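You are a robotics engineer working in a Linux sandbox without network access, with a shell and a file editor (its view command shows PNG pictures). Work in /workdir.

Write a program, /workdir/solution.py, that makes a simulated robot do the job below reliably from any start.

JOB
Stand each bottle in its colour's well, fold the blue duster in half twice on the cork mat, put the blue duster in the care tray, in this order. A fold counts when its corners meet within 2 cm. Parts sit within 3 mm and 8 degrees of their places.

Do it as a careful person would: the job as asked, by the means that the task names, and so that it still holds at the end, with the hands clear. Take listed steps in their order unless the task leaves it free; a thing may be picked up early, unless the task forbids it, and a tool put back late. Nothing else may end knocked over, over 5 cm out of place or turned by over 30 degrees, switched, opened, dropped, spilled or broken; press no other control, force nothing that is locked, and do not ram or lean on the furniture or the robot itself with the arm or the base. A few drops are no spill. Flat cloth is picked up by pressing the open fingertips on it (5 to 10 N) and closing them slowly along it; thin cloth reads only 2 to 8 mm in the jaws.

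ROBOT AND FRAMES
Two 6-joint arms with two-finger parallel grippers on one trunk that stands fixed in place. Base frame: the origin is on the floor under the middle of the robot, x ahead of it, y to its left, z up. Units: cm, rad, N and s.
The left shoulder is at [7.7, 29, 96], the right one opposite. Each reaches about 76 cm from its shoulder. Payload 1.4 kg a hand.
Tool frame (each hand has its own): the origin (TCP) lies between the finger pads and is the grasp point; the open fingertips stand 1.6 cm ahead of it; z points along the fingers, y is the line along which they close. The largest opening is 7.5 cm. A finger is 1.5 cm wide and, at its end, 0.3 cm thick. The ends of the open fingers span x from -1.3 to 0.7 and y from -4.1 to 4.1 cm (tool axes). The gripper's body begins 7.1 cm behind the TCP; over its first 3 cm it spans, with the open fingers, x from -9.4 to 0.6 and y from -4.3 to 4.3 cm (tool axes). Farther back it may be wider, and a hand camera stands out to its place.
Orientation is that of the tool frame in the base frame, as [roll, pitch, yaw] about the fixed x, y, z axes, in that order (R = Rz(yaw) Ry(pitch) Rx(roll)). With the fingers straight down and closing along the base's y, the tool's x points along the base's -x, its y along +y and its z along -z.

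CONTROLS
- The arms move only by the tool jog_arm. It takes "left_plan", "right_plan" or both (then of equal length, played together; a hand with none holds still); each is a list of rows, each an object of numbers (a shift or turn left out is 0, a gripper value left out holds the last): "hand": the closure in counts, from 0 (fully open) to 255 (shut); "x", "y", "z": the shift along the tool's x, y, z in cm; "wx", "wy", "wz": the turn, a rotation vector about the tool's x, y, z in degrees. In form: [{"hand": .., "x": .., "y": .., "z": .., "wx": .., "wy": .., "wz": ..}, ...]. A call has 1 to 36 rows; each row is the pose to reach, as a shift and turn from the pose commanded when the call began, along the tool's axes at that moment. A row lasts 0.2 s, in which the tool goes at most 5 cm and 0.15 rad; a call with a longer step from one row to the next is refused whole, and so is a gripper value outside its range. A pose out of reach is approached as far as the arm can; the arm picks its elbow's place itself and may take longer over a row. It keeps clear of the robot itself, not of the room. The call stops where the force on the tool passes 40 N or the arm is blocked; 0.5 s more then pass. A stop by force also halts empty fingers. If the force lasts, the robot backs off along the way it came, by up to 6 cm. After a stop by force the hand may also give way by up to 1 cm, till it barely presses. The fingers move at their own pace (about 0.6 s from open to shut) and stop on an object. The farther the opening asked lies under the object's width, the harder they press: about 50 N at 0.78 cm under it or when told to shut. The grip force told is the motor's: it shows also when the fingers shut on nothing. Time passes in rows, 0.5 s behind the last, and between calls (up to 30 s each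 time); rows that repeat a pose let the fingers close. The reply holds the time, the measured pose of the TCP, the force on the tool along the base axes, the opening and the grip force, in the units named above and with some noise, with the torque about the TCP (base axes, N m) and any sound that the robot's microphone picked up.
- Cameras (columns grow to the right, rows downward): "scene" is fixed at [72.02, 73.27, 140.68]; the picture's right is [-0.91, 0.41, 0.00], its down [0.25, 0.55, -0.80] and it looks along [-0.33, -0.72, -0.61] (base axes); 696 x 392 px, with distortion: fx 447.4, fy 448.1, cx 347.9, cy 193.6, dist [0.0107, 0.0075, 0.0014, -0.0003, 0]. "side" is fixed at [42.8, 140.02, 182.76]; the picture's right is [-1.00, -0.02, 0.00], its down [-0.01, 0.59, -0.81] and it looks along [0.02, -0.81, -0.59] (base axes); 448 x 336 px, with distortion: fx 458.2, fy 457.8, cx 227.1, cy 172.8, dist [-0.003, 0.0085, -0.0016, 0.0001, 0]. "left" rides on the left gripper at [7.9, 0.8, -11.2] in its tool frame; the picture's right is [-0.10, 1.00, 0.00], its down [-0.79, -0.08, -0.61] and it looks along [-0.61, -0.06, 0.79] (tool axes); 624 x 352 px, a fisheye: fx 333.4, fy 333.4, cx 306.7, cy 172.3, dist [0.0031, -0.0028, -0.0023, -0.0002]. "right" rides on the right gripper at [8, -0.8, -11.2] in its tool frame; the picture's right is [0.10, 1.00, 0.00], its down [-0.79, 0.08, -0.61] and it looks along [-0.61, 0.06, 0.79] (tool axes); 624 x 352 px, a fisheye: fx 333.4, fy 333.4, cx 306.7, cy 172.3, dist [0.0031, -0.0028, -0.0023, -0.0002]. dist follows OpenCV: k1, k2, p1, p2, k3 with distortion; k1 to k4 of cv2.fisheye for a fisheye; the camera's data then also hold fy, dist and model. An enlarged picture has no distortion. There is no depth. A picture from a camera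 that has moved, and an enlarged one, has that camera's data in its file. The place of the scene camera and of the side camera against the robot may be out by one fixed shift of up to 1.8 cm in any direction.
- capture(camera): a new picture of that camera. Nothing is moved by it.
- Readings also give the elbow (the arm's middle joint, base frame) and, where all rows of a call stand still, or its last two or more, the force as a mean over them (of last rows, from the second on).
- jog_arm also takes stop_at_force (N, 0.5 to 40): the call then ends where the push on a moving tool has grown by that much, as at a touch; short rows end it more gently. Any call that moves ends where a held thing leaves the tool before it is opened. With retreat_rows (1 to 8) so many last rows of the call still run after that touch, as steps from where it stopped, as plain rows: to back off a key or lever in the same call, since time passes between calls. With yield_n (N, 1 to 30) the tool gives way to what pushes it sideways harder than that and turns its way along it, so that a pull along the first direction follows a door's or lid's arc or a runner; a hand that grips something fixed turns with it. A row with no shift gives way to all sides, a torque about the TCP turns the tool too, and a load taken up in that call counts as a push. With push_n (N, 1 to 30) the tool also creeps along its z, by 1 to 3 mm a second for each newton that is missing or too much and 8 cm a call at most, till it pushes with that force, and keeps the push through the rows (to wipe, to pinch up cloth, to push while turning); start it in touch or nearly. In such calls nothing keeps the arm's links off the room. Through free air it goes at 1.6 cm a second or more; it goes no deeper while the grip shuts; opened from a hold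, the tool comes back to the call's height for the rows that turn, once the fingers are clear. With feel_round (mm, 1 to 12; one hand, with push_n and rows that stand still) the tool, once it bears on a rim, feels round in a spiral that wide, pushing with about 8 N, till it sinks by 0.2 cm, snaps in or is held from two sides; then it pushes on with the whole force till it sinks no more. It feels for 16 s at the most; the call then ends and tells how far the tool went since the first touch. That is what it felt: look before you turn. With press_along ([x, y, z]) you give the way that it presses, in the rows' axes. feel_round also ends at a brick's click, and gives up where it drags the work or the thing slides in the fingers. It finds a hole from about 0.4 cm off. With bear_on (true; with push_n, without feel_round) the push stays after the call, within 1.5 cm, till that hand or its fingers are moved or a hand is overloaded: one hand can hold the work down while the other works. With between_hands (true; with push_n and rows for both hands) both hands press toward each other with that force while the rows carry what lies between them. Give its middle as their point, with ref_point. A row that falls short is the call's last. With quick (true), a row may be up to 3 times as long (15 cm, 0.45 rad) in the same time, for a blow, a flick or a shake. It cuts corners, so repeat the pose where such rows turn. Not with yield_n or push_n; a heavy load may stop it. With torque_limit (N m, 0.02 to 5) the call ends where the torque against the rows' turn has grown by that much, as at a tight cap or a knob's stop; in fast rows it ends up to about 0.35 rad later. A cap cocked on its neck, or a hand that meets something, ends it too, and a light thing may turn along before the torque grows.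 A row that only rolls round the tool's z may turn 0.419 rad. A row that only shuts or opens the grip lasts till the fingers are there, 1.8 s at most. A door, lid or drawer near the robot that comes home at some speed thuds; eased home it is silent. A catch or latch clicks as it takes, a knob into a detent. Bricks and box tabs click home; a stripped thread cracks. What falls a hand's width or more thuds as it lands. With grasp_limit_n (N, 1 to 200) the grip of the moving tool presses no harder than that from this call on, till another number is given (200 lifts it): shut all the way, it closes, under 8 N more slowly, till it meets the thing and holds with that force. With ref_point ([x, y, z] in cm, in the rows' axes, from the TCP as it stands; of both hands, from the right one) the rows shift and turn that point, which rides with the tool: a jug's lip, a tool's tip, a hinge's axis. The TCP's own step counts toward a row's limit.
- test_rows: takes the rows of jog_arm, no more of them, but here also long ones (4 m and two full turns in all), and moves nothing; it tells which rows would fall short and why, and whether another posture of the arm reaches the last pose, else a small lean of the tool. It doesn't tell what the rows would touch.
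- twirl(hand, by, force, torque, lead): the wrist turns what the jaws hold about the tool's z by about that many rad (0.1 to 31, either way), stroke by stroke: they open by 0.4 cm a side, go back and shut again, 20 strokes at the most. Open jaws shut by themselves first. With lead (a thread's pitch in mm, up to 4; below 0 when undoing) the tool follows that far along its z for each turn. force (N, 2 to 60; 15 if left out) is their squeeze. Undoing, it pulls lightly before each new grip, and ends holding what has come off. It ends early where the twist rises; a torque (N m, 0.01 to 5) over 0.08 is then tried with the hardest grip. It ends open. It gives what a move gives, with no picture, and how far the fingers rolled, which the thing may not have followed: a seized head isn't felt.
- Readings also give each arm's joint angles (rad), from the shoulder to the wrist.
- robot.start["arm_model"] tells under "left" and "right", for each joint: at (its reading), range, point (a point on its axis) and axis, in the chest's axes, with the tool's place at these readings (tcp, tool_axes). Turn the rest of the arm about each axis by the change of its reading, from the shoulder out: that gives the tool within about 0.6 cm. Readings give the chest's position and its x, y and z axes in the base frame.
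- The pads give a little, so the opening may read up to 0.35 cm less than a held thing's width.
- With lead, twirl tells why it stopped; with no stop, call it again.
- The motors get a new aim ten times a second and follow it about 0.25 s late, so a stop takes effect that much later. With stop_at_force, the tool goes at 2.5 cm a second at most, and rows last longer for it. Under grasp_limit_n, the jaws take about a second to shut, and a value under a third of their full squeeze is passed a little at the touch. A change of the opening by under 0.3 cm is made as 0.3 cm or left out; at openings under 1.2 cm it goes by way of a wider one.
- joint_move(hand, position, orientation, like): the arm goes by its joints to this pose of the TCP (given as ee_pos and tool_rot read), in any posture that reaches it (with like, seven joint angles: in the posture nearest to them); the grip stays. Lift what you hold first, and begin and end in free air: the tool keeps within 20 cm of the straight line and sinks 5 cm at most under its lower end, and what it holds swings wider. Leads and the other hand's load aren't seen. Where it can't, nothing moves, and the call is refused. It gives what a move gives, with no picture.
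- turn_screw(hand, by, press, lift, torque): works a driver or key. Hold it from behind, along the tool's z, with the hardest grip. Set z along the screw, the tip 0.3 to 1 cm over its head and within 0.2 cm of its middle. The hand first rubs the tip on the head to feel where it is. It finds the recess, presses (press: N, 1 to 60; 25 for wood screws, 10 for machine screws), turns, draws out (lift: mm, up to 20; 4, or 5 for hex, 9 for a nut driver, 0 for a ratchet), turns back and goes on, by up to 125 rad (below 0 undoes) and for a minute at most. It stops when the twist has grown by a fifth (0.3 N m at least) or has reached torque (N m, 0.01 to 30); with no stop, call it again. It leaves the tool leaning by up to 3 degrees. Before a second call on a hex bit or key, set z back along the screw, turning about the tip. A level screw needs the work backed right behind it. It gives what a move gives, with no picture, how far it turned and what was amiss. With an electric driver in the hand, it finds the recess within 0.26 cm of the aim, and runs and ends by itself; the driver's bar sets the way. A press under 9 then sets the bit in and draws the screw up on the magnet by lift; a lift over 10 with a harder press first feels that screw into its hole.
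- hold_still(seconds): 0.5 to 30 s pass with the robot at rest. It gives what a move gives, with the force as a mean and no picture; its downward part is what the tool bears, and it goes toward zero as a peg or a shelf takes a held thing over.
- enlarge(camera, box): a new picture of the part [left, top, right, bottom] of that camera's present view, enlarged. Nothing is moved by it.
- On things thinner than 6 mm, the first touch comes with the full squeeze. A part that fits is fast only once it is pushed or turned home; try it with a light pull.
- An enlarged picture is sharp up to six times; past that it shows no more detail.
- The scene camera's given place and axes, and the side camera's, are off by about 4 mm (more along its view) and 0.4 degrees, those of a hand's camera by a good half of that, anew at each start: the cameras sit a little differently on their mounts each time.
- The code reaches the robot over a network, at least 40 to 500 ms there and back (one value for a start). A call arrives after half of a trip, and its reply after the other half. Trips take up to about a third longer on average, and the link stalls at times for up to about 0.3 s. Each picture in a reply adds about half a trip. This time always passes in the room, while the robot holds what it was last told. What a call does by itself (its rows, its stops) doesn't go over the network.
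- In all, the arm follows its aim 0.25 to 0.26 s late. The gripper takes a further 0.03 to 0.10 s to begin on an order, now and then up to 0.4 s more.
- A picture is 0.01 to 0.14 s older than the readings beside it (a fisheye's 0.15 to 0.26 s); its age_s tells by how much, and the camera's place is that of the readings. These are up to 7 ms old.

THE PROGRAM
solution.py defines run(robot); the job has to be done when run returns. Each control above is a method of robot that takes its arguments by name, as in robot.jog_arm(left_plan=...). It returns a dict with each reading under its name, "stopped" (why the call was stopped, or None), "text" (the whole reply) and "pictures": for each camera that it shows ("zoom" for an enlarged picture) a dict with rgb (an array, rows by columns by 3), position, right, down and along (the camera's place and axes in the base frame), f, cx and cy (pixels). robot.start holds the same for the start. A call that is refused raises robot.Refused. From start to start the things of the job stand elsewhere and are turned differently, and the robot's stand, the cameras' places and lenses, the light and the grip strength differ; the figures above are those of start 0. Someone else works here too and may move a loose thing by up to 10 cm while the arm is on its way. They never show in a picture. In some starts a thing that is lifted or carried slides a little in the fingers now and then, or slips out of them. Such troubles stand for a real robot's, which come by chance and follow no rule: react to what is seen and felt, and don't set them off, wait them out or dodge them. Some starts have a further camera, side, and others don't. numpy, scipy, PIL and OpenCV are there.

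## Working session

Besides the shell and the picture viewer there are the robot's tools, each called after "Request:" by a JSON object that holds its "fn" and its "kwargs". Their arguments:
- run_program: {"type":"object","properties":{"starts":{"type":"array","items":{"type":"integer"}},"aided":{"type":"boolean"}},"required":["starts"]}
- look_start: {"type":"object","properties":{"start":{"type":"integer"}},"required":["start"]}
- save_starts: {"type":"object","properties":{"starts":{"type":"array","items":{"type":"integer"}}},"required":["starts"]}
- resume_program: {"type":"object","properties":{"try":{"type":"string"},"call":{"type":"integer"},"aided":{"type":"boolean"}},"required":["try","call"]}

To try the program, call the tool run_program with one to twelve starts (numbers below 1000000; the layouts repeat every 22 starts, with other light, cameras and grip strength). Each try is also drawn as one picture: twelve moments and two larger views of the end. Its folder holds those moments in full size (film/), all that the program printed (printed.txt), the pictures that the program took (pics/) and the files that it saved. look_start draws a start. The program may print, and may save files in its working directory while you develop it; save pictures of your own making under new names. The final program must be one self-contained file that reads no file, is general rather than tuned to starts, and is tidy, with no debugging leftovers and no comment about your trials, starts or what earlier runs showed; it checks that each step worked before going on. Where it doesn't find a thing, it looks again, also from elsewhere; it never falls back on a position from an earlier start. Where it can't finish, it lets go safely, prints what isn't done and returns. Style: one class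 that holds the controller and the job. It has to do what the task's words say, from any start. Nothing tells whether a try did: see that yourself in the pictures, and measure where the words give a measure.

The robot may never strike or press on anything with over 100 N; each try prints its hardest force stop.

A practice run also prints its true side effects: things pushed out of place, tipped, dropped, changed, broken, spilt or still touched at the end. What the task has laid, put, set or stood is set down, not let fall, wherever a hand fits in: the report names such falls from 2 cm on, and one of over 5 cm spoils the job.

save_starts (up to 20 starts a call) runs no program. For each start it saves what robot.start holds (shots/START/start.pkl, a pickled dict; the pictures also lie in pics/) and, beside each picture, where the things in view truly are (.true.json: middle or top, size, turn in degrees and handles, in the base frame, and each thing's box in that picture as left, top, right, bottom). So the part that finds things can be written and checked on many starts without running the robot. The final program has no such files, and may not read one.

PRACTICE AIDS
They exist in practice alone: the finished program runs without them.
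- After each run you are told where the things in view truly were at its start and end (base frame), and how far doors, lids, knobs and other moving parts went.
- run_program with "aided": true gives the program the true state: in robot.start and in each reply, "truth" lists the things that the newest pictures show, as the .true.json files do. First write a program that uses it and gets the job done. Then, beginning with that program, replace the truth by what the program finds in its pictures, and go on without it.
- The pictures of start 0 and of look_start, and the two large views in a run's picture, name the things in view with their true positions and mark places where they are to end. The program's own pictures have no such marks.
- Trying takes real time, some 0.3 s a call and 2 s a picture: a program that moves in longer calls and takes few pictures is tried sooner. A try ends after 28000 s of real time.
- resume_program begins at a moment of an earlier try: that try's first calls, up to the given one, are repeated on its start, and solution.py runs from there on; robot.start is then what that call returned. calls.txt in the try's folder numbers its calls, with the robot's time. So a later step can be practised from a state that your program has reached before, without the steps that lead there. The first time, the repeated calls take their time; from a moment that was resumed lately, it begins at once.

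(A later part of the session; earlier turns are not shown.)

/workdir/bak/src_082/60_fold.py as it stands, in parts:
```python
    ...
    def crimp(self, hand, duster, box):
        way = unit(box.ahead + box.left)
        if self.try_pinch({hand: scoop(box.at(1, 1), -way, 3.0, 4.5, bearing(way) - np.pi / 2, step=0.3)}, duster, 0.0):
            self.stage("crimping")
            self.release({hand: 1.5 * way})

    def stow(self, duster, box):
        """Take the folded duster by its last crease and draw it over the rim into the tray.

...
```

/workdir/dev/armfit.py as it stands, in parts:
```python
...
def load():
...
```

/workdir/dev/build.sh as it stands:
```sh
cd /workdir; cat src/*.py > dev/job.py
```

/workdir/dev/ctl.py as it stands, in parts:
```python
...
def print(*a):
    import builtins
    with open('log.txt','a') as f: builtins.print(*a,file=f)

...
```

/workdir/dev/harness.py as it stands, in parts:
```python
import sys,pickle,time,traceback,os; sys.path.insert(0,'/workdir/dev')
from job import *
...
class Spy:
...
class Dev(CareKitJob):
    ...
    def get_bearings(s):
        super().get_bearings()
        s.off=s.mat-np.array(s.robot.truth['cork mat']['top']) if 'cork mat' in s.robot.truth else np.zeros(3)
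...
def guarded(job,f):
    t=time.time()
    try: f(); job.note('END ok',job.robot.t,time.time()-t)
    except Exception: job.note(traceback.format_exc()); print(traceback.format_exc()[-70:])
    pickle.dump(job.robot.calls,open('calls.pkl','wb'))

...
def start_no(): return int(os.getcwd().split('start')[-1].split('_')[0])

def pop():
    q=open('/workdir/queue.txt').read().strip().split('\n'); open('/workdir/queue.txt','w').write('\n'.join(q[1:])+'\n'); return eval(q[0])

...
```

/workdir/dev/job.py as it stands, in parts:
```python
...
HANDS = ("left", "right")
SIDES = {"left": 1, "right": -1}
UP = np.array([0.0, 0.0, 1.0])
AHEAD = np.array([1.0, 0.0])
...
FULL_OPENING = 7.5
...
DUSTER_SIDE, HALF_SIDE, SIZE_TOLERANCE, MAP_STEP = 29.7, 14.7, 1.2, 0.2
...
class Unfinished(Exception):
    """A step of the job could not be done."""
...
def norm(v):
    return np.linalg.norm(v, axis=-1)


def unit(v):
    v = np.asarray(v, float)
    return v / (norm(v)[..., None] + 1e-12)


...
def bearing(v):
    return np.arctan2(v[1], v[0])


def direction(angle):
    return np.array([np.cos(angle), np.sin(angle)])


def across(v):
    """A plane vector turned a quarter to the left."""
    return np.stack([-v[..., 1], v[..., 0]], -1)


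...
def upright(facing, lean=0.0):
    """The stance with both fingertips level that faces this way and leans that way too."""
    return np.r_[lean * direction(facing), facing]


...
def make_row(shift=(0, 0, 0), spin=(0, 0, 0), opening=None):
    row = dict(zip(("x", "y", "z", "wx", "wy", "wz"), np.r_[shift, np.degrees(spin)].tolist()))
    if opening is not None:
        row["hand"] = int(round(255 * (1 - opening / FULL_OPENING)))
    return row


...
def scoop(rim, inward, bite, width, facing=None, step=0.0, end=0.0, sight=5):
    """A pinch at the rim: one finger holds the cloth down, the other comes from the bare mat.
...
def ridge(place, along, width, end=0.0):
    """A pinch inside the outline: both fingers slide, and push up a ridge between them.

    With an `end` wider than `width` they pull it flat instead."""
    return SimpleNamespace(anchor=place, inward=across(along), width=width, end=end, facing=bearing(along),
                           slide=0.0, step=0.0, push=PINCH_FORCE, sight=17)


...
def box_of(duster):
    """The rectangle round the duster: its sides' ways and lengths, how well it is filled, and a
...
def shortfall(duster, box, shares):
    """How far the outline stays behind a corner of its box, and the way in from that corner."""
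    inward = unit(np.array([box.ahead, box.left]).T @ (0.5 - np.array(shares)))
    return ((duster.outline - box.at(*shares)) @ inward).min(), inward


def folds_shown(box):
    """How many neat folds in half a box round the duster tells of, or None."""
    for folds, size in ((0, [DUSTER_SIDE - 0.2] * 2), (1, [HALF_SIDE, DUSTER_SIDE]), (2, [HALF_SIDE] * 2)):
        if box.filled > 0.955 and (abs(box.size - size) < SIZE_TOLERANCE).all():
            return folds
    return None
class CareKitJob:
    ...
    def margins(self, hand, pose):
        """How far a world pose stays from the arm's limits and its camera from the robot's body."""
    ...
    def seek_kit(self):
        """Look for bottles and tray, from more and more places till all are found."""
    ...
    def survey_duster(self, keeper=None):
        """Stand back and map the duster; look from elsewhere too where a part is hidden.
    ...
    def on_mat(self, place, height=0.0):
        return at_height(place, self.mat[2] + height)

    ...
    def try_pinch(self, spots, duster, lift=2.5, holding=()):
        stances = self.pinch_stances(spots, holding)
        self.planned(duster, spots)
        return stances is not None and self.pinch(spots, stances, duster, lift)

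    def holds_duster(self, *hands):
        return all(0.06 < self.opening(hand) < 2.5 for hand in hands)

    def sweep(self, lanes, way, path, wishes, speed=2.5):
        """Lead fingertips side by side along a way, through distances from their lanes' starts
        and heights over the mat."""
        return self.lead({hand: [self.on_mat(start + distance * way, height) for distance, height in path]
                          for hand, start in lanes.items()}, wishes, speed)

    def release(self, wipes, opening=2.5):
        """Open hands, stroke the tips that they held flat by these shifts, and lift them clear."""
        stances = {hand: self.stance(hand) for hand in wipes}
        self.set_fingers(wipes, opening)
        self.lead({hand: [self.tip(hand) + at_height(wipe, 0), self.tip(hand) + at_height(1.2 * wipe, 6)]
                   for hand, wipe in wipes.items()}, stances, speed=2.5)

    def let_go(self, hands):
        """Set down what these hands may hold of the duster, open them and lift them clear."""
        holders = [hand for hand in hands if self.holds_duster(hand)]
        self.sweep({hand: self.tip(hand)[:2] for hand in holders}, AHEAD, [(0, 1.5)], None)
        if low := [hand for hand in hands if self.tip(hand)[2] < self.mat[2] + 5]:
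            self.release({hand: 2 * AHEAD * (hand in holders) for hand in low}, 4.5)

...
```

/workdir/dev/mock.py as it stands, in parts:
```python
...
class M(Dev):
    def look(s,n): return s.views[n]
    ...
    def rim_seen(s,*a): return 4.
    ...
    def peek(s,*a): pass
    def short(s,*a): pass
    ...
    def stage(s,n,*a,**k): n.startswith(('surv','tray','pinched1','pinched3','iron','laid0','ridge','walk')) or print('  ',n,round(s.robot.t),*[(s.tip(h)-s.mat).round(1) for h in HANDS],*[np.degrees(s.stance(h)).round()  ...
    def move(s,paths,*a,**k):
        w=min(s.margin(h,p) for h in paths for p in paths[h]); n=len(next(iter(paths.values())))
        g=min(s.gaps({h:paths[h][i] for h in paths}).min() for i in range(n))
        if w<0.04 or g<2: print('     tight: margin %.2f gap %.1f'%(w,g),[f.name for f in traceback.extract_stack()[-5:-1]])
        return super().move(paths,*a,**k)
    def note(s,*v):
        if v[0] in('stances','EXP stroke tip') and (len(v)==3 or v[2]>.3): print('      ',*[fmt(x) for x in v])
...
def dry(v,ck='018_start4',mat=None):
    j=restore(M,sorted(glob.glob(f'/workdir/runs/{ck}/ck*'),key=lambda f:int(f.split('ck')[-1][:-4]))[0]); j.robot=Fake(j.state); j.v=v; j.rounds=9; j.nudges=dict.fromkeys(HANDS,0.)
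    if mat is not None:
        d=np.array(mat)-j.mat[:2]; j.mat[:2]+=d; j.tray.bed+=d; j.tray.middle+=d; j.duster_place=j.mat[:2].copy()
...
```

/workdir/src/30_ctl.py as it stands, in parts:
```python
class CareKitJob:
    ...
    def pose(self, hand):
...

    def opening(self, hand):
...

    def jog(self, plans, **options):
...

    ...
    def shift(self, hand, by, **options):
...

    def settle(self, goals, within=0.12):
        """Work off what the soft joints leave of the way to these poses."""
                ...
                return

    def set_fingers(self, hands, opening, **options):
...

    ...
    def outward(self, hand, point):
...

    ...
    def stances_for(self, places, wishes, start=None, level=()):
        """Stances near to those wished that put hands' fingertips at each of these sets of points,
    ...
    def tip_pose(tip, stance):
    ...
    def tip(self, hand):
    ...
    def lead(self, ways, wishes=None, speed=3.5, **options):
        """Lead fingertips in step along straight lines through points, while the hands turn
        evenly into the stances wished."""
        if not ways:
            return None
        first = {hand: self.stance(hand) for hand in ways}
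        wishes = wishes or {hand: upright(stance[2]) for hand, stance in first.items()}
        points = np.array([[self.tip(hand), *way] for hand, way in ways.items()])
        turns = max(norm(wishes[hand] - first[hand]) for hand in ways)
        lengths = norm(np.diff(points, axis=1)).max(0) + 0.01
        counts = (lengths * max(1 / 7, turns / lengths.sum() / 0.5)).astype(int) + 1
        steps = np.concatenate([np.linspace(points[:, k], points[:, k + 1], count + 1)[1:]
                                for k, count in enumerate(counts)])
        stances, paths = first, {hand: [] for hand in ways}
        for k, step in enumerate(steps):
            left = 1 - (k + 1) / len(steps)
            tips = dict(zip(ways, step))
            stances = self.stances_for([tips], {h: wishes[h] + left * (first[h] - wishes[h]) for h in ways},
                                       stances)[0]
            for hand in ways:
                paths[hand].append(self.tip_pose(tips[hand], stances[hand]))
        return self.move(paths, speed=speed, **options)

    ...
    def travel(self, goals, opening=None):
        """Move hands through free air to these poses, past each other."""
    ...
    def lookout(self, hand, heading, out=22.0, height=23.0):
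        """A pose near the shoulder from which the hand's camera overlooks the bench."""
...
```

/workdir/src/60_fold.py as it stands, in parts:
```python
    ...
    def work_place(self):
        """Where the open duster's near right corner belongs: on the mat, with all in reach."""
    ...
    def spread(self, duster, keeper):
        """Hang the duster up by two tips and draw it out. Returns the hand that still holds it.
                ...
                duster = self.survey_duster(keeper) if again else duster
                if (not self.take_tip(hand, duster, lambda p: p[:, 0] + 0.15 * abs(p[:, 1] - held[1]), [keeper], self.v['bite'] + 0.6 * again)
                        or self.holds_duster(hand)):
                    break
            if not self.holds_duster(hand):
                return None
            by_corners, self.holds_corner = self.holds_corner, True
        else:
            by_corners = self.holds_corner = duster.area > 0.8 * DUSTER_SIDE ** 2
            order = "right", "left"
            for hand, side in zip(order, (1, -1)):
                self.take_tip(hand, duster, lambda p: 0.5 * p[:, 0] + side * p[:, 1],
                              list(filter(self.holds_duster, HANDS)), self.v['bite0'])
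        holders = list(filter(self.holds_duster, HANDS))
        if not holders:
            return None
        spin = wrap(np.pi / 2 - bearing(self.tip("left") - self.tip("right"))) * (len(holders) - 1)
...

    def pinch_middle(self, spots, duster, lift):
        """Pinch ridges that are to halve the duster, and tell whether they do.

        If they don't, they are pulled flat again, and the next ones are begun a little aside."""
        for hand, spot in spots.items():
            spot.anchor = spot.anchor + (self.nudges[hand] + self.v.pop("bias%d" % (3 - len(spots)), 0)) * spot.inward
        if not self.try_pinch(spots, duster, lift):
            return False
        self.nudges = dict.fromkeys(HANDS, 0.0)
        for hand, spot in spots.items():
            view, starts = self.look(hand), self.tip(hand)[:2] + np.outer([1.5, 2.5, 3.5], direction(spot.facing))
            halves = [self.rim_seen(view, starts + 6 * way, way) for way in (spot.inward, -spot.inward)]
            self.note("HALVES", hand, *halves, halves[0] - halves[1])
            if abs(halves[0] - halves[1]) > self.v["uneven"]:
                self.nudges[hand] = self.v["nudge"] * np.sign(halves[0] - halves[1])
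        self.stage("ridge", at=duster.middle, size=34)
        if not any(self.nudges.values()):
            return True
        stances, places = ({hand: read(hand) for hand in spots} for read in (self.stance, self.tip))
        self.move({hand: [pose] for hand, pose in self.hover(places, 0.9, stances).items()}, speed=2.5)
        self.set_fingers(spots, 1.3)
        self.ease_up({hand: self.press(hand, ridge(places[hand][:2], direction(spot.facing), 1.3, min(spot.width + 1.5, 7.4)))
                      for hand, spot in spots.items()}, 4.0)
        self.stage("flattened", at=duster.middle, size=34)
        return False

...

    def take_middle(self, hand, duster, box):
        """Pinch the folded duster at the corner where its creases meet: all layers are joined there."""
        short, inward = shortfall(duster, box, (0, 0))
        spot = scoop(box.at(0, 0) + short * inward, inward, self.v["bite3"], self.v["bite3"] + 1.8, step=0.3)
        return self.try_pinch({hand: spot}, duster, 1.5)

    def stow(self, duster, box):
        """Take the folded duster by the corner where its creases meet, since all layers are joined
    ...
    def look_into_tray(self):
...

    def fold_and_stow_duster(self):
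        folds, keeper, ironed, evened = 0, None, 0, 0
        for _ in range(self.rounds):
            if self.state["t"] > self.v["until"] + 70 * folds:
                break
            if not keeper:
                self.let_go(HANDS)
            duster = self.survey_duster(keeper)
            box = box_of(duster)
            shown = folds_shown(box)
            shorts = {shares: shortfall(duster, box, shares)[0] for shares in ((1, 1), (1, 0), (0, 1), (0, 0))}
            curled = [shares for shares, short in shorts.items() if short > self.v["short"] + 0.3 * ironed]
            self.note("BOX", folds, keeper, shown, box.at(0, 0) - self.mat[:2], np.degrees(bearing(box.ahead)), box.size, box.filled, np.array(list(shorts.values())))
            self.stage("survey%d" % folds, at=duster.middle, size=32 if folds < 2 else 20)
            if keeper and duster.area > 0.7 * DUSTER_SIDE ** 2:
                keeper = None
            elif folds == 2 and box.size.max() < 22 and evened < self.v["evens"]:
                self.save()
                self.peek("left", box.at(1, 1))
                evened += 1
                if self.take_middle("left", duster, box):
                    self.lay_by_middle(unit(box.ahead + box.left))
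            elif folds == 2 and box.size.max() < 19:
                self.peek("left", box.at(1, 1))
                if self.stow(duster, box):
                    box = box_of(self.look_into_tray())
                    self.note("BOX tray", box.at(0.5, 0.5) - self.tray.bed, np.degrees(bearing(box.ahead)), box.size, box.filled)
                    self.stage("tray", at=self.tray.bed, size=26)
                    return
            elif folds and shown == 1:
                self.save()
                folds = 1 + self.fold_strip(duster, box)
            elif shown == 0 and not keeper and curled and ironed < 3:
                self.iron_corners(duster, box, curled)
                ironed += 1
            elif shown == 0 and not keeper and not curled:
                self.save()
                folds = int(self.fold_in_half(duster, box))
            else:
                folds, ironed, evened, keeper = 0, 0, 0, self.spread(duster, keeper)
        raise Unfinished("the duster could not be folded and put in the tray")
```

View /tmp/s.png

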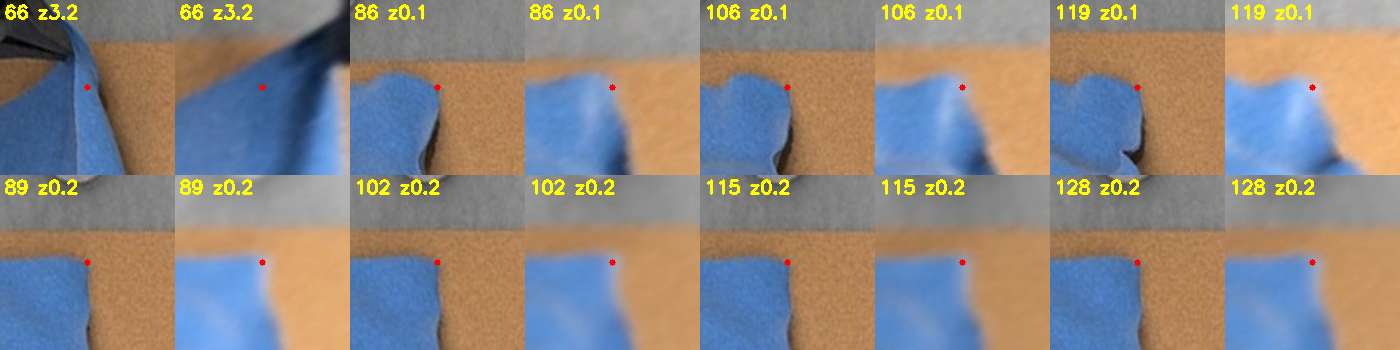

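```bash
cd /workdir; cat dev/mock.py; python3 - <<'E'
import re
s=open('src/60_fold.py').read()
a=s.index("    def pinch_middle("); b=s.index("    def take_middle(")
new='''    def halves_differ(self, hand, along):
        """By how much the duster is longer on the left of a held ridge than on its right."""
        view, starts = self.look(hand), self.tip(hand)[:2] + np.outer([1.5, 2.5, 3.5], along)
        halves = [self.rim_seen(view, starts + 6 * way, way) for way in (across(along), -across(along))]
        self.note("HALVES", hand, *halves, halves[0] - halves[1])
        return halves[0] - halves[1]

    def lay_down(self, lanes, way, facings, lean):
        """Lift the duster by a crease, so that its halves hang side by side, and draw it down on
        the mat against a way. Tells whether it was held to the end."""
        self.sweep({hand: self.tip(hand)[:2] for hand in lanes}, way, [(0, 16)], None, 3)
        self.sweep(lanes, way, self.v["lay1"][:1], {hand: np.r_[0.2 * way, facings[hand]] for hand in lanes}, 3)
        self.stage("hung%d" % (3 - len(lanes)))
        self.sweep(lanes, way, self.v["lay1"][1:], {hand: np.r_[lean * way, facings[hand]] for hand in lanes}, 3)
        self.stage("laid%d" % (3 - len(lanes)))
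        held = self.holds_duster(*lanes)
        self.release(dict.fromkeys(lanes, -1.5 * way), 3.0)
        self.duster_place = np.mean(list(lanes.values()), 0) + (HALF_SIDE / 2 - 2) * way
        return held

    def lay_strip(self, span):
        """Lay the halved duster, held at both ends of its crease, down toward the robot."""
        crease = self.work_place() + [self.v["out1"], DUSTER_SIDE / 2]
        return self.lay_down({hand: crease + [0, side * span / 2] for hand, side in SIDES.items()}, AHEAD,
                             {hand: -side * np.pi / 2 for hand, side in SIDES.items()}, self.v["lean1"])

    def fold_in_half(self, duster, box):
        """Pinch the open duster at both ends of its middle line, lift that and lay it down. Tells
        whether it came to that.

        If a pinch misses the middle, the next one there is begun a little aside."""
        spots = {hand: ridge(box.at(0.5, 0.5 + side * 0.43) + side * self.nudges[hand] * box.ahead, -side * box.left, 4.5)
                 for hand, side in SIDES.items()}
        if not self.try_pinch(spots, duster):
            return False
        for hand, side in SIDES.items():
            uneven = self.halves_differ(hand, -side * box.left)
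            self.nudges[hand] = self.v["nudge"] * np.sign(uneven) if abs(uneven) > 1.4 else 0.0
        self.stage("pinched1")
        return not any(self.nudges.values()) and self.lay_strip(norm(self.tip("left") - self.tip("right")))

    def lay_strip_again(self, duster, box):
        """Take the halved duster at both ends of its crease, pull that taut and lay it down anew.
        Tells whether it came to that."""
        spots = {hand: scoop(box.at(0, 0.5 + side * 0.41), box.ahead, 2.2, 3.8, -side * np.pi / 2 + bearing(box.ahead), step=0.15)
                 for hand, side in SIDES.items()}
        if not self.try_pinch(spots, duster):
            return False
        stances = {hand: self.stance(hand) for hand in HANDS}
        middle = np.mean([self.tip(hand) for hand in HANDS], 0)[:2]
        self.sweep({hand: self.tip(hand)[:2] for hand in HANDS}, AHEAD, [(3, 10)], stances)
        self.lead({hand: [self.on_mat(middle + 3 * box.ahead + side * 0.55 * DUSTER_SIDE * box.left, 10)]
                   for hand, side in SIDES.items()}, stances, stop_at_force=6)
        self.note("HUNG again", norm(self.tip("left") - self.tip("right")), [self.opening(h) for h in HANDS])
        return self.holds_duster(*HANDS) and self.lay_strip(norm(self.tip("left") - self.tip("right")) - 0.7)

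    def iron_corners(self, duster, box, curled):
        """Stroke the open duster's curled corners flat: one finger holds, the other goes outward."""
        for shares in curled:
            hand, (short, inward) = HANDS[1 - shares[1]], shortfall(duster, box, shares)
            self.short(box, shares, short, "before")
            start = max(5.6, 2 * short + 1.5)
            spot = scoop(box.at(*shares), inward, start, 1.3, step=-0.1, end=min(start + 1, 7.3))
            self.try_pinch({hand: spot}, duster, 3.0)
            if shares != curled[-1]:
                self.travel({hand: self.lookout(hand, 0.1)}, FULL_OPENING)

    def nip(self, hand, place, height, wish):
        """Let go of a standing ridge, straddle it at another place, shut the fingers on it and
        lift it a little."""
        stance = self.stances_for([{hand: self.on_mat(place, height)}], {hand: wish}, {hand: self.stance(hand)}, [hand])[0][hand]
        self.set_fingers([hand], 5.0)
        poses = [self.tip_pose(self.on_mat(place, level), stance) for level in (4, height + 1, height)]
        position, axes = self.pose(hand)
        self.move({hand: [(position + 1.5 * UP, axes), *poses[:2]]}, 2.0)
        self.settle({hand: poses[2]}, 0.2)
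        self.jog({hand: [make_row(opening=opening) for opening in (4, 3, 2, 1, 0, 0, 0)]})
        self.note("PINCH nip", hand, self.opening(hand), self.tip(hand) - self.mat, np.degrees(stance))
        self.shift(hand, UP)

    def fold_strip(self, duster, box):
        """Raise a ridge across the middle of the halved duster, lift it by that and lay it down
        toward the tray. Tells whether it came to that.

        Only at the first crease does a pinch take both layers. The ridge that it leaves is pinched
        again, farther and farther along, to lead it to the free edges."""
        v, wish, start = self.v, upright(bearing(box.ahead)), box.at(0, 0.5)
        spot = ridge(start + 0.4 * box.ahead + (self.strip_nudge + v.pop("bias1", 0)) * box.left, box.ahead, v["width2"])
        if not self.try_pinch({"left": spot}, duster, 1.5):
            return False
        self.halves_differ("left", box.ahead)
        start += box.left * ((self.tip("left")[:2] - start) @ box.left)
        for distance, height in v["walk"]:
            self.nip("left", start + distance * box.ahead, height, wish)
            view, place = self.look("left"), self.tip("left")[:2]
            rims = [self.rim_seen(view, (place + 6 * way)[None], way) for way in (box.left, -box.left)]
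            self.note("RIMS", *rims, rims[0] - rims[1])
            if abs(rims[0] - rims[1]) > 2.0:
                self.strip_nudge = v["nudge"] * np.sign(rims[0] - rims[1])
                return False
        self.stage("walked2", at=duster.middle, size=32)
        self.nip("left", start + v["inset"] * box.ahead, v["height"], wish)
        self.stage("pinched2", at=duster.middle, size=26)
        way = across(direction(v["facing2"]))
        return self.holds_duster("left") and self.lay_down({"left": self.work_place() + v["end2"]}, way, {"left": v["facing2"]}, v["lean2"])

    def draw_even(self, duster, box):
        """Draw the folded duster along the mat by the corner where its creases meet, which pulls
        the slack out of its layers."""
        if self.take_middle("right", duster, box):
            start, end = self.tip("right")[:2], self.work_place() + 1.5
            way, length = unit(start - end), max(norm(start - end), 8)
            self.sweep({"right": start - length * way}, way, [(part * length, height) for part, height in self.v["even"]],
                       {"right": np.r_[0.6 * way, self.stance("right")[2]]})
            self.release({"right": -1.2 * way}, 3.0)
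            self.duster_place = start + (9 - length) * way

'''
s=s[:a]+new+s[b:]
a=s.index("    def fold_and_stow_duster(")
s=s[:a]+'''    def fold_and_stow_duster(self):
        folds, keeper, ironed, evened, relaid = 0, None, False, 0, 0
        for _ in range(self.rounds):
            if self.state["t"] > self.v["until"] + 70 * folds:
                break
            if not keeper:
                self.let_go(HANDS)
            duster = self.survey_duster(keeper)
            box = box_of(duster)
            shown = folds_shown(box)
            shorts = {shares: shortfall(duster, box, shares)[0] for shares in ((1, 1), (1, 0), (0, 1), (0, 0))}
            curled = [shares for shares, short in shorts.items() if short > (1.8 if shares == (1, 0) else 1.0)]
            self.note("BOX", folds, keeper, shown, box.at(0, 0) - self.mat[:2], np.degrees(bearing(box.ahead)), box.size, box.filled, np.array(list(shorts.values())))
            self.stage("survey%d" % folds, at=duster.middle, size=32 if folds < 2 else 20)
            if keeper and duster.area > 0.7 * DUSTER_SIDE ** 2:
                keeper = None
            elif folds == 2 and box.size.max() < 22 and evened < self.v["evens"]:
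                self.peek("left", box.at(1, 1))
                evened += 1
                self.draw_even(duster, box)
            elif folds == 2 and box.size.max() < 19:
                self.peek("left", box.at(1, 1))
                if self.stow(duster, box):
                    box = box_of(self.look_into_tray())
                    self.note("BOX tray", box.at(0.5, 0.5) - self.tray.bed, np.degrees(bearing(box.ahead)), box.size, box.filled)
                    self.stage("tray", at=self.tray.bed, size=26)
                    return
            elif folds and shown == 1:
                folds = 1 + self.fold_strip(duster, box)
            elif folds == 1 and abs(box.size[0] - HALF_SIDE) < 1.5 and box.size[1] > 20 and relaid < 2:
                relaid += 1
                self.lay_strip_again(duster, box)
            elif shown == 0 and not keeper and curled and not ironed:
                self.iron_corners(duster, box, curled)
                ironed = True
            elif shown == 0 and not keeper and max(shorts.values()) < 2.2:
                folds = int(self.fold_in_half(duster, box))
            else:
                folds, ironed, evened, relaid, keeper = 0, False, 0, 0, self.spread(duster, keeper)
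        raise Unfinished("the duster could not be folded and put in the tray")
'''
s=s.replace("duster.area > 0.8 * DUSTER_SIDE ** 2","duster.area > 0.77 * DUSTER_SIDE ** 2")
open('src/60_fold.py','w').write(s)
s=open('src/30_ctl.py').read()
s=s.replace('self.nudges = dict.fromkeys(HANDS, 0.0)','self.nudges, self.strip_nudge = dict.fromkeys(HANDS, 0.0), 0.0')
open('src/30_ctl.py','w').write(s)
E
sh dev/build.sh
```

```text
"""Dry run of the duster steps on an ideal robot, with synthetic maps."""
from harness import *
import glob
class Fake:
    def __init__(s,st): s.st=dict(st); s.f=open('/tmp/mock.log','w'); s.n=0; s.truth={}; s.t=0; s.calls=[]
    def jog_arm(s,**k):
        s.n+=1; rows=0
        for h in HANDS:
            if h+'_plan' in k:
                P=k[h+'_plan']; rows=len(P); r=P[-1]; R=Rotation.from_euler('xyz',s.st[h+'_tool_rot']).as_matrix()
                d=np.array([r['x'],r['y'],r['z']])
                if 'stop_at_force' in k: d=d*0.11
                s.st[h+'_ee_pos']=(np.array(s.st[h+'_ee_pos'])+R@d).tolist()
                s.st[h+'_tool_rot']=Rotation.from_matrix(R@turn(np.radians([r['wx'],r['wy'],r['wz']]))).as_euler('xyz').tolist()
                if 'hand' in r: s.st[h+'_gripper_width']=max(.3,7.5*(1-r['hand']/255))
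        s.t+=.2*rows+.7; s.st=dict(s.st,stopped=None,text=''); return s.st
    def hold_still(s,seconds): s.t+=seconds; return s.st
class M(Dev):
    def look(s,n): return s.views[n]
    def look_closer(s,n,p): return s.views[n]
    def shift_seen(s,*a): return np.zeros(2)
    def rim_seen(s,*a): return 4.
    def save(s): pass
    def peek(s,*a): pass
    def short(s,*a): pass
    def planned(s,*a): pass
    def find_tray(s,*a): return True
    def stage(s,n,*a,**k): n.startswith(('surv','tray','pinched1','pinched3','iron','laid0','ridge','walk')) or print('  ',n,round(s.robot.t),*[(s.tip(h)-s.mat).round(1) for h in HANDS],*[np.degrees(s.stance(h)).round() for h in HANDS])
    def move(s,paths,*a,**k):
        w=min(s.margin(h,p) for h in paths for p in paths[h]); n=len(next(iter(paths.values())))
        g=min(s.gaps({h:paths[h][i] for h in paths}).min() for i in range(n))
        if w<0.04 or g<2: print('     tight: margin %.2f gap %.1f'%(w,g),[f.name for f in traceback.extract_stack()[-5:-1]])
        return super().move(paths,*a,**k)
    def note(s,*v):
        if v[0] in('stances','EXP stroke tip') and (len(v)==3 or v[2]>.3): print('      ',*[fmt(x) for x in v])
    def look_at_duster(s,hands):
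        g=plane_grid(s.duster_place,34,.2); w=s.work_place(); P=s.script.pop(0)
        if len(P)==3: P=rectangle(s.duster_place,0,np.array(P[:2]))-w
        if len(P)==2: c,size=P; P=np.array(c)+(SQUARE+.5)*size
        mask=cv2.fillPoly(np.zeros(g.shape[:2],np.uint8),[((np.array(P)+w-g[0,0])/.2).round().astype(np.int32)],1)>0
        return make_map(g,mask,mask&False,[])
def dry(v,ck='018_start4',mat=None):
    j=restore(M,sorted(glob.glob(f'/workdir/runs/{ck}/ck*'),key=lambda f:int(f.split('ck')[-1][:-4]))[0]); j.robot=Fake(j.state); j.v=v; j.rounds=9; j.nudges=dict.fromkeys(HANDS,0.)
    if mat is not None:
        d=np.array(mat)-j.mat[:2]; j.mat[:2]+=d; j.tray.bed+=d; j.tray.middle+=d; j.duster_place=j.mat[:2].copy()
        for b in j.bottles.values(): b[:2]+=d
    tb=j.tray.bed-j.work_place()
    j.holds_corner=False; j.script=[((0,0),(26.4,29.4)),((0,0),(29.4,29.4)),(14.4,29.4,0),(14.7,14.7,0),(14.7,14.7,0),(tb-7.5,(14.7,14.7))]
    t=time.time(); j.fold_and_stow_duster(); print('sim',round(j.robot.t),'cpu %.1f'%(time.time()-t))
if __name__=='__main__':
    from b import BASE
    for m in eval(sys.argv[1]): print('MAT',m); dry(dict(BASE,until=1e9,**eval(sys.argv[2])),'053_start11',m)
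```

```bash
cd /workdir/dev; cat > b.py <<'E'
import sys; sys.path.insert(0,'/workdir/dev')
from harness import *
BASE=dict(bite0=2.6,bite=2.2,lean0=.6,wipe0=1.5,nudge=.5,out1=5.,lean1=.7,lay1=[(21,16),(19,13),(11,11),(6,7),(2.5,4),(0,2.5)],
  width2=6.,walk=[(5,1.2),(9,1.5),(12.5,1.3)],inset=7.,height=1.1,facing2=0.,end2=(12,10),lean2=.8,evens=1,even=[(.85,3),(.6,5.5),(.3,4.5),(0,2.3)],
  bite3=2.4,high3=6.,path3=[(0,14,7),(0,6,6.5),(-1.5,0,5),(-4,-4,3.6),(-6.2,-6.2,2.6)],lean3=.5,wipe3=1.2,until=330)
ORDER=[198,199,200,201,202,203,204,205,206,207,208,219]
def variant(st):
    v=dict(BASE); i=ORDER.index(st)
    v.update(lean2=[.85,.5][i%2])
    if i%4>1: v.update(even=[(.85,2.5),(.5,3),(0,2.3)])
    if i==7: v.update(bias1=1.2)
    return v
def run(robot):
    j=Dev(Spy(robot)); st=start_no(); j.rounds=22; j.v=variant(st); j.note('VARIANT',{k:x for k,x in j.v.items() if x!=BASE.get(k)})
    def f():
        j.get_bearings()
        j.seek_kit()
        j.fold_and_stow_duster()
    guarded(j,f)
E
sed -i 's/j.holds_corner=False; j.script=\[.*$/j.holds_corner=False; j.strip_nudge=0; j.script=[((0,0),(29.4,29.4)),(14.4,25.4,0),(14.4,29.4,0),(14.7,14.7,0),(14.7,14.7,0),(tb-7.5,(14.7,14.7))]/' mock.py
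python3 mock.py "[(58,22.5),(58,7.5),(43,12.5),(43,22.5),(48,7.5)]" "dict()"
```

```text
MAT (58, 22.5)
   hung1 25 [ 6.4  7.7 16. ] [  6.4 -17.5  16. ] [ 21.  -1. -92.] [41. 22. 95.]
   laid1 29 [-14.6   7.7   2.5] [-14.6 -17.5   2.5] [ 40.  -0. -90.] [40. -0. 90.]
   hung1 59 [ 6.4  5.9 16. ] [  6.4 -15.7  16. ] [ 22.  -1. -92.] [42. 24. 96.]
   laid1 62 [-14.6   5.9   2.5] [-14.6 -15.7   2.5] [ 37.  -5. -88.] [43.  2. 93.]
   pinched2 110 [-9.5 -4.9  2.1] [-30.3 -50.3  21.1] [-0. -0.  0.] [0. 0. 6.]
   hung2 115 [-7.6 11.2 16. ] [-30.3 -50.3  21.1] [ 2. 11. -0.] [0. 0. 6.]
   laid2 118 [-7.6 -9.8  2.5] [-30.3 -50.3  21.1] [17. 30. -4.] [0. 0. 6.]
   in3 164 [-30.8  -2.4  27.4] [-14.6 -50.    2.6] [  9.  -4. -25.] [ 19.  21. -43.]
sim 170 cpu 4.0
MAT (58, 7.5)
   hung1 25 [ 6.4  7.7 16. ] [  6.4 -17.5  16. ] [ 28.  -6. -93.] [30.  8. 93.]
   laid1 28 [-14.6   7.7   2.5] [-14.6 -17.5   2.5] [ 40.  -1. -90.] [40.  1. 90.]
   hung1 58 [ 6.4  5.8 16. ] [  6.4 -15.6  16. ] [ 29.  -7. -93.] [31.  9. 94.]
   laid1 62 [-14.6   5.8   2.5] [-14.6 -15.6   2.5] [ 39.  -8. -90.] [41.  7. 92.]
   pinched2 109 [-9.5 -4.8  2.1] [-30.3 -35.3  21.1] [ 7. -0.  0.] [0. 0. 6.]
   hung2 114 [-7.6 11.2 16. ] [-30.3 -35.3  21.1] [8. 9. 0.] [0. 0. 6.]
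   laid2 117 [-7.6 -9.8  2.5] [-30.3 -35.3  21.1] [31. 15.  6.] [0. 0. 6.]
   in3 161 [-28.    4.4  27.4] [-14.6 -50.    2.6] [  8.  -6. -37.] [ 19.  21. -43.]
sim 166 cpu 4.7
MAT (43, 12.5)
   hung1 25 [17.   7.7 16. ] [ 17.  -17.5  16. ] [ 16.  -1. -93.] [26.  8. 93.]
   laid1 29 [-4.   7.7  2.5] [ -4.  -17.5   2.5] [ 40.  -2. -90.] [40.  2. 90.]
   hung1 59 [17.   5.8 16. ] [ 17.  -15.6  16. ] [ 17.  -1. -99.] [28. 11. 90.]
   laid1 63 [-4.   5.8  2.5] [ -4.  -15.6   2.5] [ 37.  -8. -89.] [43.  7. 91.]
   pinched2 110 [ 1.2 -4.9  2.1] [-15.3 -40.3  21.1] [-0.  0.  0.] [0. 0. 6.]
   hung2 115 [ 3.  11.2 16. ] [-15.3 -40.3  21.1] [-0. 11. -0.] [0. 0. 6.]
   laid2 119 [ 3.  -9.8  2.5] [-15.3 -40.3  21.1] [21. 24.  4.] [0. 0. 6.]
   in3 162 [-17.6   1.5  27.4] [-14.6 -50.    2.6] [  8.  -7. -39.] [ 13.  21. -45.]
sim 168 cpu 3.8
MAT (43, 22.5)
   hung1 25 [17.   7.7 16. ] [ 17.  -17.5  16. ] [ 13.   0. -87.] [33. 18. 96.]
   laid1 28 [-4.   7.7  2.5] [ -4.  -17.5   2.5] [ 40.  -0. -90.] [40. -0. 90.]
   hung1 58 [17.   5.8 16. ] [ 17.  -15.6  16. ] [ 14.   1. -84.] [34. 21. 97.]
   laid1 62 [-4.   5.8  2.5] [ -4.  -15.6   2.5] [ 38.  -3. -88.] [42.  4. 95.]
   pinched2 110 [ 1.2 -4.9  2.1] [-15.3 -50.3  21.1] [-0. -0.  0.] [0. 0. 6.]
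   hung2 114 [ 3.  11.2 16. ] [-15.3 -50.3  21.1] [ 0. 11. -0.] [0. 0. 6.]
   laid2 118 [ 3.  -9.8  2.5] [-15.3 -50.3  21.1] [11. 37.  2.] [0. 0. 6.]
   in3 163 [-19.2  -1.9  27.4] [-14.6 -50.    2.6] [  9.  -5. -28.] [ 14.  21. -45.]
sim 169 cpu 3.9
MAT (48, 7.5)
   hung1 25 [12.   7.7 16. ] [ 12.  -17.5  16. ] [ 20.  -3. -92.] [22.  5. 92.]
   laid1 29 [-9.   7.7  2.5] [ -9.  -17.5   2.5] [ 40.  -3. -90.] [40.  2. 90.]
   hung1 59 [12.   5.8 16. ] [ 12.  -15.6  16. ] [ 21.  -5. -90.] [23.  7. 92.]
   laid1 63 [-9.   5.8  2.5] [ -9.  -15.6   2.5] [ 39.  -9. -89.] [41.  8. 90.]
   pinched2 110 [-3.8 -4.8  2.1] [-20.3 -35.3  21.1] [-0.  0. -0.] [0. 0. 6.]
   hung2 115 [-2.  11.2 16. ] [-20.3 -35.3  21.1] [ 2. 11.  0.] [0. 0. 6.]
   laid2 118 [-2.  -9.8  2.5] [-20.3 -35.3  21.1] [26. 17.  5.] [0. 0. 6.]
   in3 161 [-21.5   4.4  27.4] [-14.6 -50.    2.6] [  8.  -7. -41.] [ 19.  21. -43.]
sim 167 cpu 4.0
```

```bash
cd /workdir; sed -i 's/way = across(direction(v\["facing2"\]))/way = v["sense"] * across(direction(v["facing2"]))/' src/60_fold.py; sh dev/build.sh; cd dev; for p in "sense=-1,facing2=1.57,end2=(6,22)" "sense=-1,facing2=1.2,end2=(8,24)" "sense=-1,facing2=.9,end2=(10,24)" "sense=1,facing2=-.7,end2=(12,10)"; do echo "== $p"; python3 mock.py "[(58,22.5),(58,7.5),(43,12.5),(43,22.5)]" "dict($p)" | grep -E "hung2|laid2|tight|MAT" | sed 's/\] *\[[^]]*\] *\[/] [/'; done; python3 -c "
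import pickle;d=pickle.load(open('/workdir/shots/0/start.pkl','rb'));print([j['range'] for j in d['arm_model']['left']['joints']] if 'joints' in d['arm_model']['left'] else d['arm_model']['left'])"
```

```text
== sense=-1,facing2=1.57,end2=(6,22)
MAT (58, 22.5)
   hung2 116 [ 7.4  2.2 16. ] [27. -2. 70.] [0. 0. 6.]
   laid2 119 [-13.6   2.2   2.5] [46. -0. 90.] [0. 0. 6.]
MAT (58, 7.5)
   hung2 115 [ 7.4  2.2 16. ] [27. -5. 93.] [0. 0. 6.]
   laid2 119 [-13.6   2.2   2.5] [46. -0. 89.] [0. 0. 6.]
MAT (43, 12.5)
   hung2 116 [18.   2.2 16. ] [17. -1. 91.] [0. 0. 6.]
   laid2 120 [-3.   2.2  2.5] [46. -0. 90.] [0. 0. 6.]
MAT (43, 22.5)
   hung2 116 [18.   2.2 16. ] [16.  0. 80.] [0. 0. 6.]
   laid2 119 [-3.   2.2  2.5] [46. -0. 90.] [0. 0. 6.]
== sense=-1,facing2=1.2,end2=(8,24)
MAT (58, 22.5)
   hung2 116 [ 7.9 -3.4 16. ] [29. -7. 67.] [0. 0. 6.]
   laid2 120 [-11.6   4.2   2.5] [ 43. -17.  69.] [0. 0. 6.]
== sense=-1,facing2=.9,end2=(10,24)
MAT (58, 22.5)
   hung2 115 [ 6.8 -8.8 16. ] [ 29. -11.  55.] [0. 0. 6.]
   laid2 119 [-9.6  4.2  2.5] [ 36. -28.  52.] [0. 0. 6.]
MAT (58, 7.5)
   hung2 115 [ 6.8 -8.8 16. ] [ 37. -19.  56.] [0. 0. 6.]
   laid2 118 [-9.6  4.2  2.5] [ 36. -28.  52.] [0. 0. 6.]
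MAT (43, 12.5)
   hung2 116 [17.5 -8.8 16. ] [ 25. -14.  55.] [0. 0. 6.]
   laid2 119 [1.  4.2 2.5] [ 36. -28.  52.] [0. 0. 6.]
MAT (43, 22.5)
   hung2 115 [17.5 -8.8 16. ] [ 23. -11.  34.] [0. 0. 6.]
   laid2 119 [1.  4.2 2.5] [ 36. -28.  52.] [0. 0. 6.]
== sense=1,facing2=-.7,end2=(12,10)
MAT (58, 22.5)
   hung2 115 [ 5.9  6.3 16. ] [ 29.   7. -42.] [0. 0. 6.]
   laid2 119 [-7.6 -9.8  2.5] [ 30.  35. -40.] [0. 0. 6.]
MAT (58, 7.5)
   hung2 114 [ 5.9  6.3 16. ] [ 36.  -3. -33.] [0. 0. 6.]
   laid2 118 [-7.6 -9.8  2.5] [ 43.  19. -39.] [0. 0. 6.]
MAT (43, 12.5)
   hung2 115 [16.5  6.3 16. ] [ 25.   4. -41.] [0. 0. 6.]
   laid2 119 [ 3.  -9.8  2.5] [ 33.  30. -40.] [0. 0. 6.]
MAT (43, 22.5)
   hung2 115 [16.5  6.3 16. ] [ 21.  -1. -25.] [0. 0. 6.]
   laid2 119 [ 3.  -9.8  2.5] [ 30.  35. -40.] [0. 0. 6.]
{'at': [0.53564, 0.26162, 0.0, 1.60378, 1.27269, 1.56713, 0.53477], 'range': [[-2.58309, 3.01942], [-1.53589, 2.05949], [0.0, 0.0], [0.03491, 3.05433], [-1.53589, 1.53589], [0.03491, 3.10669], [-2.05949, 2.05949]], 'point': [[6.0, 30.0, -4.09], [7.72, 28.98, 0.0], [7.72, 28.98, 0.0], [13.59, 25.49, 25.5], [35.25, 12.64, 24.13], [38.67, 10.61, 16.74], [35.28, 12.61, 13.2]], 'axis': [[0.0, 0.0, -1.0], [0.5104, 0.86, 0.0], [0.0, 0.0, 0.0], [0.5104, 0.86, 0.0], [0.5104, 0.86, 0.0], [0.86, -0.5104, 0.0035], [-0.0011, 0.005, 1.0]], 'slides': [False, False, False, False, False, False, False], 'tcp': [30.89, 12.55, 0.09], 'tool_axes': [[-1.0, 0.0008, -0.0011], [0.0008, 1.0, -0.005], [0.0011, -0.005, -1.0]]}Traceback (most recent call last):
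  File "/workdir/dev/mock.py", line 52, in <module>
    for m in eval(sys.argv[1]): print('MAT',m); dry(dict(BASE,until=1e9,**eval(sys.argv[2])),'053_start11',m)
                                                ~~~^^^^^^^^^^^^^^^^^^^^^^^^^^^^^^^^^^^^^^^^^^^^^^^^^^^^^^^^^^
  File "/workdir/dev/mock.py", line 49, in dry
    t=time.time(); j.fold_and_stow_duster(); print('sim',round(j.robot.t),'cpu %.1f'%(time.time()-t))
                   ~~~~~~~~~~~~~~~~~~~~~~^^
  File "/workdir/dev/job.py", line 1758, in fold_and_stow_duster
    duster = self.survey_duster(keeper)
  File "/workdir/dev/job.py", line 1356, in survey_duster
    duster = self.look_at_duster(hands)
  File "/workdir/dev/mock.py", line 41, in look_at_duster
    return make_map(g,mask,mask&False,[])
  File "/workdir/dev/job.py", line 487, in make_map
    contour = max(cv2.findContours(mask.astype(np.uint8), cv2.RETR_EXTERNAL,
                                   cv2.CHAIN_APPROX_NONE)[0], key=len)
ValueError: max() iterable argument is empty
```

```bash
cd /workdir/dev; cat > /tmp/d.py <<'E'
import sys; sys.path.insert(0,'/workdir/dev')
import mock
from mock import *
from b import BASE
o=M.stances_for
def sf(s,places,wishes,*a,**k):
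    r=o(s,places,wishes,*a,**k)
    if list(wishes)==['left'] and abs(places[0]['left'][2]-s.mat[2]-16)<.5: print((places[0]['left']-s.mat).round(1),np.degrees(wishes['left']).round(),np.degrees(r[0]['left']).round(),round(r[1],2),s.margins('left',s.tip_pose(places[0]['left'],r[0]['left'])).round(2))
    return r
M.stances_for=sf
dry(dict(BASE,until=1e9,sense=-1,facing2=1.57,end2=(6,22)),'053_start11',(58,22.5))
E
python3 /tmp/d.py | grep -v "^  "; sed -n 48,66p ../src/10_geom.py
```

```text
[-9.5 -4.9 16. ] [0. 0. 0.] [ 2. -1.  0.] 0.0 [2.74 1.15 0.71 0.1  1.53 1.82 0.2  2.74 3.53]
[-5.3 -3.1 16. ] [ 5. -1. 23.] [ 9. -2.  9.] 0.0 [2.79 1.11 0.64 0.18 1.53 1.73 0.15 3.09 3.83]
[-1.1 -1.3 16. ] [ 7. -0. 45.] [15. -3. 32.] 0.0 [2.72 1.11 0.64 0.3  1.52 1.41 0.15 3.57 4.34]
[ 3.1  0.4 16. ] [ 9. -0. 67.] [21. -3. 50.] 0.01 [2.66 1.09 0.64 0.42 1.52 1.15 0.15 4.14 4.89]
[ 7.4  2.2 16. ] [11. -0. 90.] [27. -2. 70.] 0.01 [2.61 1.06 0.64 0.55 1.52 0.85 0.15 4.81 5.53]
sim 173 cpu 4.7
def tool_axes(heading, tilt, roll=0.0):
    """Fingers leaning by `tilt` from straight down toward `heading`, rolled about themselves."""
    return turn(UP * heading) @ turn([0, -tilt, 0]) @ DOWN @ turn(UP * roll)


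def stance_axes(stance):
    """Tool axes of a stance: the lean of the fingers along x and y, and the way the hand faces."""
    return turn([stance[1], -stance[0], 0]) @ turn(UP * stance[2]) @ DOWN


def stance_of(axes):
    lean = unit(axes[:2, 2]) * np.arccos(np.clip(-axes[2, 2], -1, 1))
    return np.r_[lean, bearing(turn([-lean[1], lean[0], 0]) @ -axes[:, 0])]


def upright(facing, lean=0.0):
    """The stance with both fingertips level that faces this way and leans that way too."""
    return np.r_[lean * direction(facing), facing]
```

```bash
cd /workdir; python3 - <<'E'
s=open('src/30_ctl.py').read()
old=s[s.index("        stances, paths = first, {hand: [] for hand in ways}"):s.index("            for hand in ways:\n                paths[hand].append")]
new='''        stances, paths = first, {hand: [] for hand in ways}
        changes = {hand: (wishes[hand] - first[hand]) / len(steps) for hand in ways}
        for k, step in enumerate(steps, 1):
            tips = dict(zip(ways, step))
            stances = self.stances_for([tips], {hand: first[hand] + k * changes[hand] for hand in ways},
                                       {hand: stances[hand] + changes[hand] * UP for hand in ways})[0]
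'''
s=s.replace(old,new); open('src/30_ctl.py','w').write(s)
s=open('src/60_fold.py').read()
old=s[s.index("            start, end = self.tip(\"right\")[:2], self.work_place() + 1.5"):s.index("    def take_middle(")]
new='''            way = unit(box.ahead + box.left)
            end = self.tip("right")[:2] - 12 * way
            self.sweep({"right": end}, way, self.v["even"], {"right": np.r_[0.6 * way, self.stance("right")[2]]})
            self.release({"right": -1.2 * way}, 3.0)
            self.duster_place = end + 9 * way

'''
s=s.replace(old,new)
s=s.replace('''        way = v["sense"] * across(direction(v["facing2"]))
        return self.holds_duster("left") and self.lay_down({"left": self.work_place() + v["end2"]}, way, {"left": v["facing2"]}, v["lean2"])''','''        return self.holds_duster("left") and self.lay_down({"left": self.work_place() + v["end2"]}, AHEAD, {"left": np.pi / 2}, v["lean2"])''')
s=s.replace("lay it down\n        toward the tray. Tells","lay it down.\n        Tells")
open('src/60_fold.py','w').write(s)
s=open('dev/b.py').read()
s=s.replace("facing2=0.,end2=(12,10)","end2=(10.5,21)").replace("even=[(.85,3),(.6,5.5),(.3,4.5),(0,2.3)]","even=[(10,3),(7,5.5),(3.5,4.5),(0,2.3)]").replace("even=[(.85,2.5),(.5,3),(0,2.3)]","even=[(10,2.5),(6,3),(0,2.3)]").replace("lean2=[.85,.5][i%2]","lean2=[.9,.65][i%2]")
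open('dev/b.py','w').write(s)
E
sh dev/build.sh; cd dev; python3 mock.py "[(58,22.5),(58,7.5),(43,12.5),(43,22.5),(48,7.5)]" "dict()" | grep -E "hung|laid2|tight|MAT|stances"
```

```text
MAT (58, 22.5)
   hung1 25 [ 6.4  7.7 16. ] [  6.4 -17.5  16. ] [ 21.  -1. -92.] [41. 22. 95.]
   hung1 59 [ 6.4  5.9 16. ] [  6.4 -15.7  16. ] [ 22.  -1. -92.] [42. 24. 96.]
   hung2 116 [11.9  1.2 16. ] [-30.3 -50.3  21.1] [32. -1. 94.] [0. 0. 6.]
   laid2 120 [-9.1  1.2  2.5] [-30.3 -50.3  21.1] [46. -0. 90.] [0. 0. 6.]
       stances {right: [ -3.  39. -71.]} 1.28 -45.00
       stances {right: [ -3.  39. -71.]} 1.28 -45.00Traceback (most recent call last):
  File "/workdir/dev/mock.py", line 52, in <module>
    for m in eval(sys.argv[1]): print('MAT',m); dry(dict(BASE,until=1e9,**eval(sys.argv[2])),'053_start11',m)
                                                ~~~^^^^^^^^^^^^^^^^^^^^^^^^^^^^^^^^^^^^^^^^^^^^^^^^^^^^^^^^^^
  File "/workdir/dev/mock.py", line 49, in dry
    t=time.time(); j.fold_and_stow_duster(); print('sim',round(j.robot.t),'cpu %.1f'%(time.time()-t))
                   ~~~~~~~~~~~~~~~~~~~~~~^^
  File "/workdir/dev/job.py", line 1756, in fold_and_stow_duster
    duster = self.survey_duster(keeper)
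  File "/workdir/dev/job.py", line 1356, in survey_duster
    duster = self.look_at_duster(hands)
  File "/workdir/dev/mock.py", line 41, in look_at_duster
    return make_map(g,mask,mask&False,[])
  File "/workdir/dev/job.py", line 487, in make_map
    contour = max(cv2.findContours(mask.astype(np.uint8), cv2.RETR_EXTERNAL,
                                   cv2.CHAIN_APPROX_NONE)[0], key=len)
ValueError: max() iterable argument is empty
```

```bash
cd /workdir; python3 - <<'E'
s=open('src/60_fold.py').read()
a=s.index("    def draw_even("); b=s.index("    def take_middle(")
s=s[:a]+s[a:b].replace('"right"','"left"')+s[b:]
s=s.replace('''            self.release({"left": -1.2 * way}, 3.0)
            self.duster_place = end + 9 * way''','''            self.stage("laid3")
            self.release({"left": -1.2 * way}, 3.0)
            self.duster_place = end + 9 * way''')
open('src/60_fold.py','w').write(s)
E
sh dev/build.sh; cd dev; python3 mock.py "[(58,22.5),(58,7.5),(43,12.5),(43,22.5),(48,7.5)]" "dict()" | grep -E "hung2|laid[23]|tight|MAT|stances|sim"
```

```text
MAT (58, 22.5)
   hung2 116 [11.9  1.2 16. ] [-30.3 -50.3  21.1] [32. -1. 94.] [0. 0. 6.]
   laid2 120 [-9.1  1.2  2.5] [-30.3 -50.3  21.1] [46. -0. 90.] [0. 0. 6.]
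   laid3 141 [-18.  -13.    2.3] [-30.3 -50.3  21.1] [ 24.  24. -45.] [0. 0. 6.]
sim 172 cpu 5.1
MAT (58, 7.5)
   hung2 116 [11.9  1.2 16. ] [-30.3 -35.3  21.1] [37. -7. 95.] [0. 0. 6.]
   laid2 119 [-9.1  1.2  2.5] [-30.3 -35.3  21.1] [46. -0. 90.] [0. 0. 6.]
   laid3 141 [-17.9 -13.    2.3] [-30.3 -35.3  21.1] [ 30.  16. -45.] [0. 0. 6.]
sim 170 cpu 6.1
MAT (43, 12.5)
   hung2 116 [22.5  1.2 16. ] [-15.3 -40.3  21.1] [26. -4. 93.] [0. 0. 6.]
   laid2 120 [1.5 1.2 2.5] [-15.3 -40.3  21.1] [46. -0. 90.] [0. 0. 6.]
   laid3 141 [ -7.3 -13.    2.3] [-15.3 -40.3  21.1] [ 24.  24. -45.] [0. 0. 6.]
sim 170 cpu 5.4
MAT (43, 22.5)
   hung2 116 [22.5  1.2 16. ] [-15.3 -50.3  21.1] [23. -1. 92.] [0. 0. 6.]
   laid2 120 [1.5 1.2 2.5] [-15.3 -50.3  21.1] [46. -0. 90.] [0. 0. 6.]
   laid3 141 [ -7.3 -13.    2.3] [-15.3 -50.3  21.1] [ 24.  24. -45.] [0. 0. 6.]
sim 171 cpu 5.2
MAT (48, 7.5)
   hung2 116 [17.5  1.2 16. ] [-20.3 -35.3  21.1] [28. -5. 93.] [0. 0. 6.]
   laid2 120 [-3.5  1.2  2.5] [-20.3 -35.3  21.1] [46. -0. 88.] [0. 0. 6.]
   laid3 141 [-12.3 -13.    2.3] [-20.3 -35.3  21.1] [ 26.  14. -44.] [0. 0. 6.]
     tight: margin 0.15 gap -0.5 ['fold_and_stow_duster', 'draw_even', 'release', 'lead']
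sim 171 cpu 5.2
```

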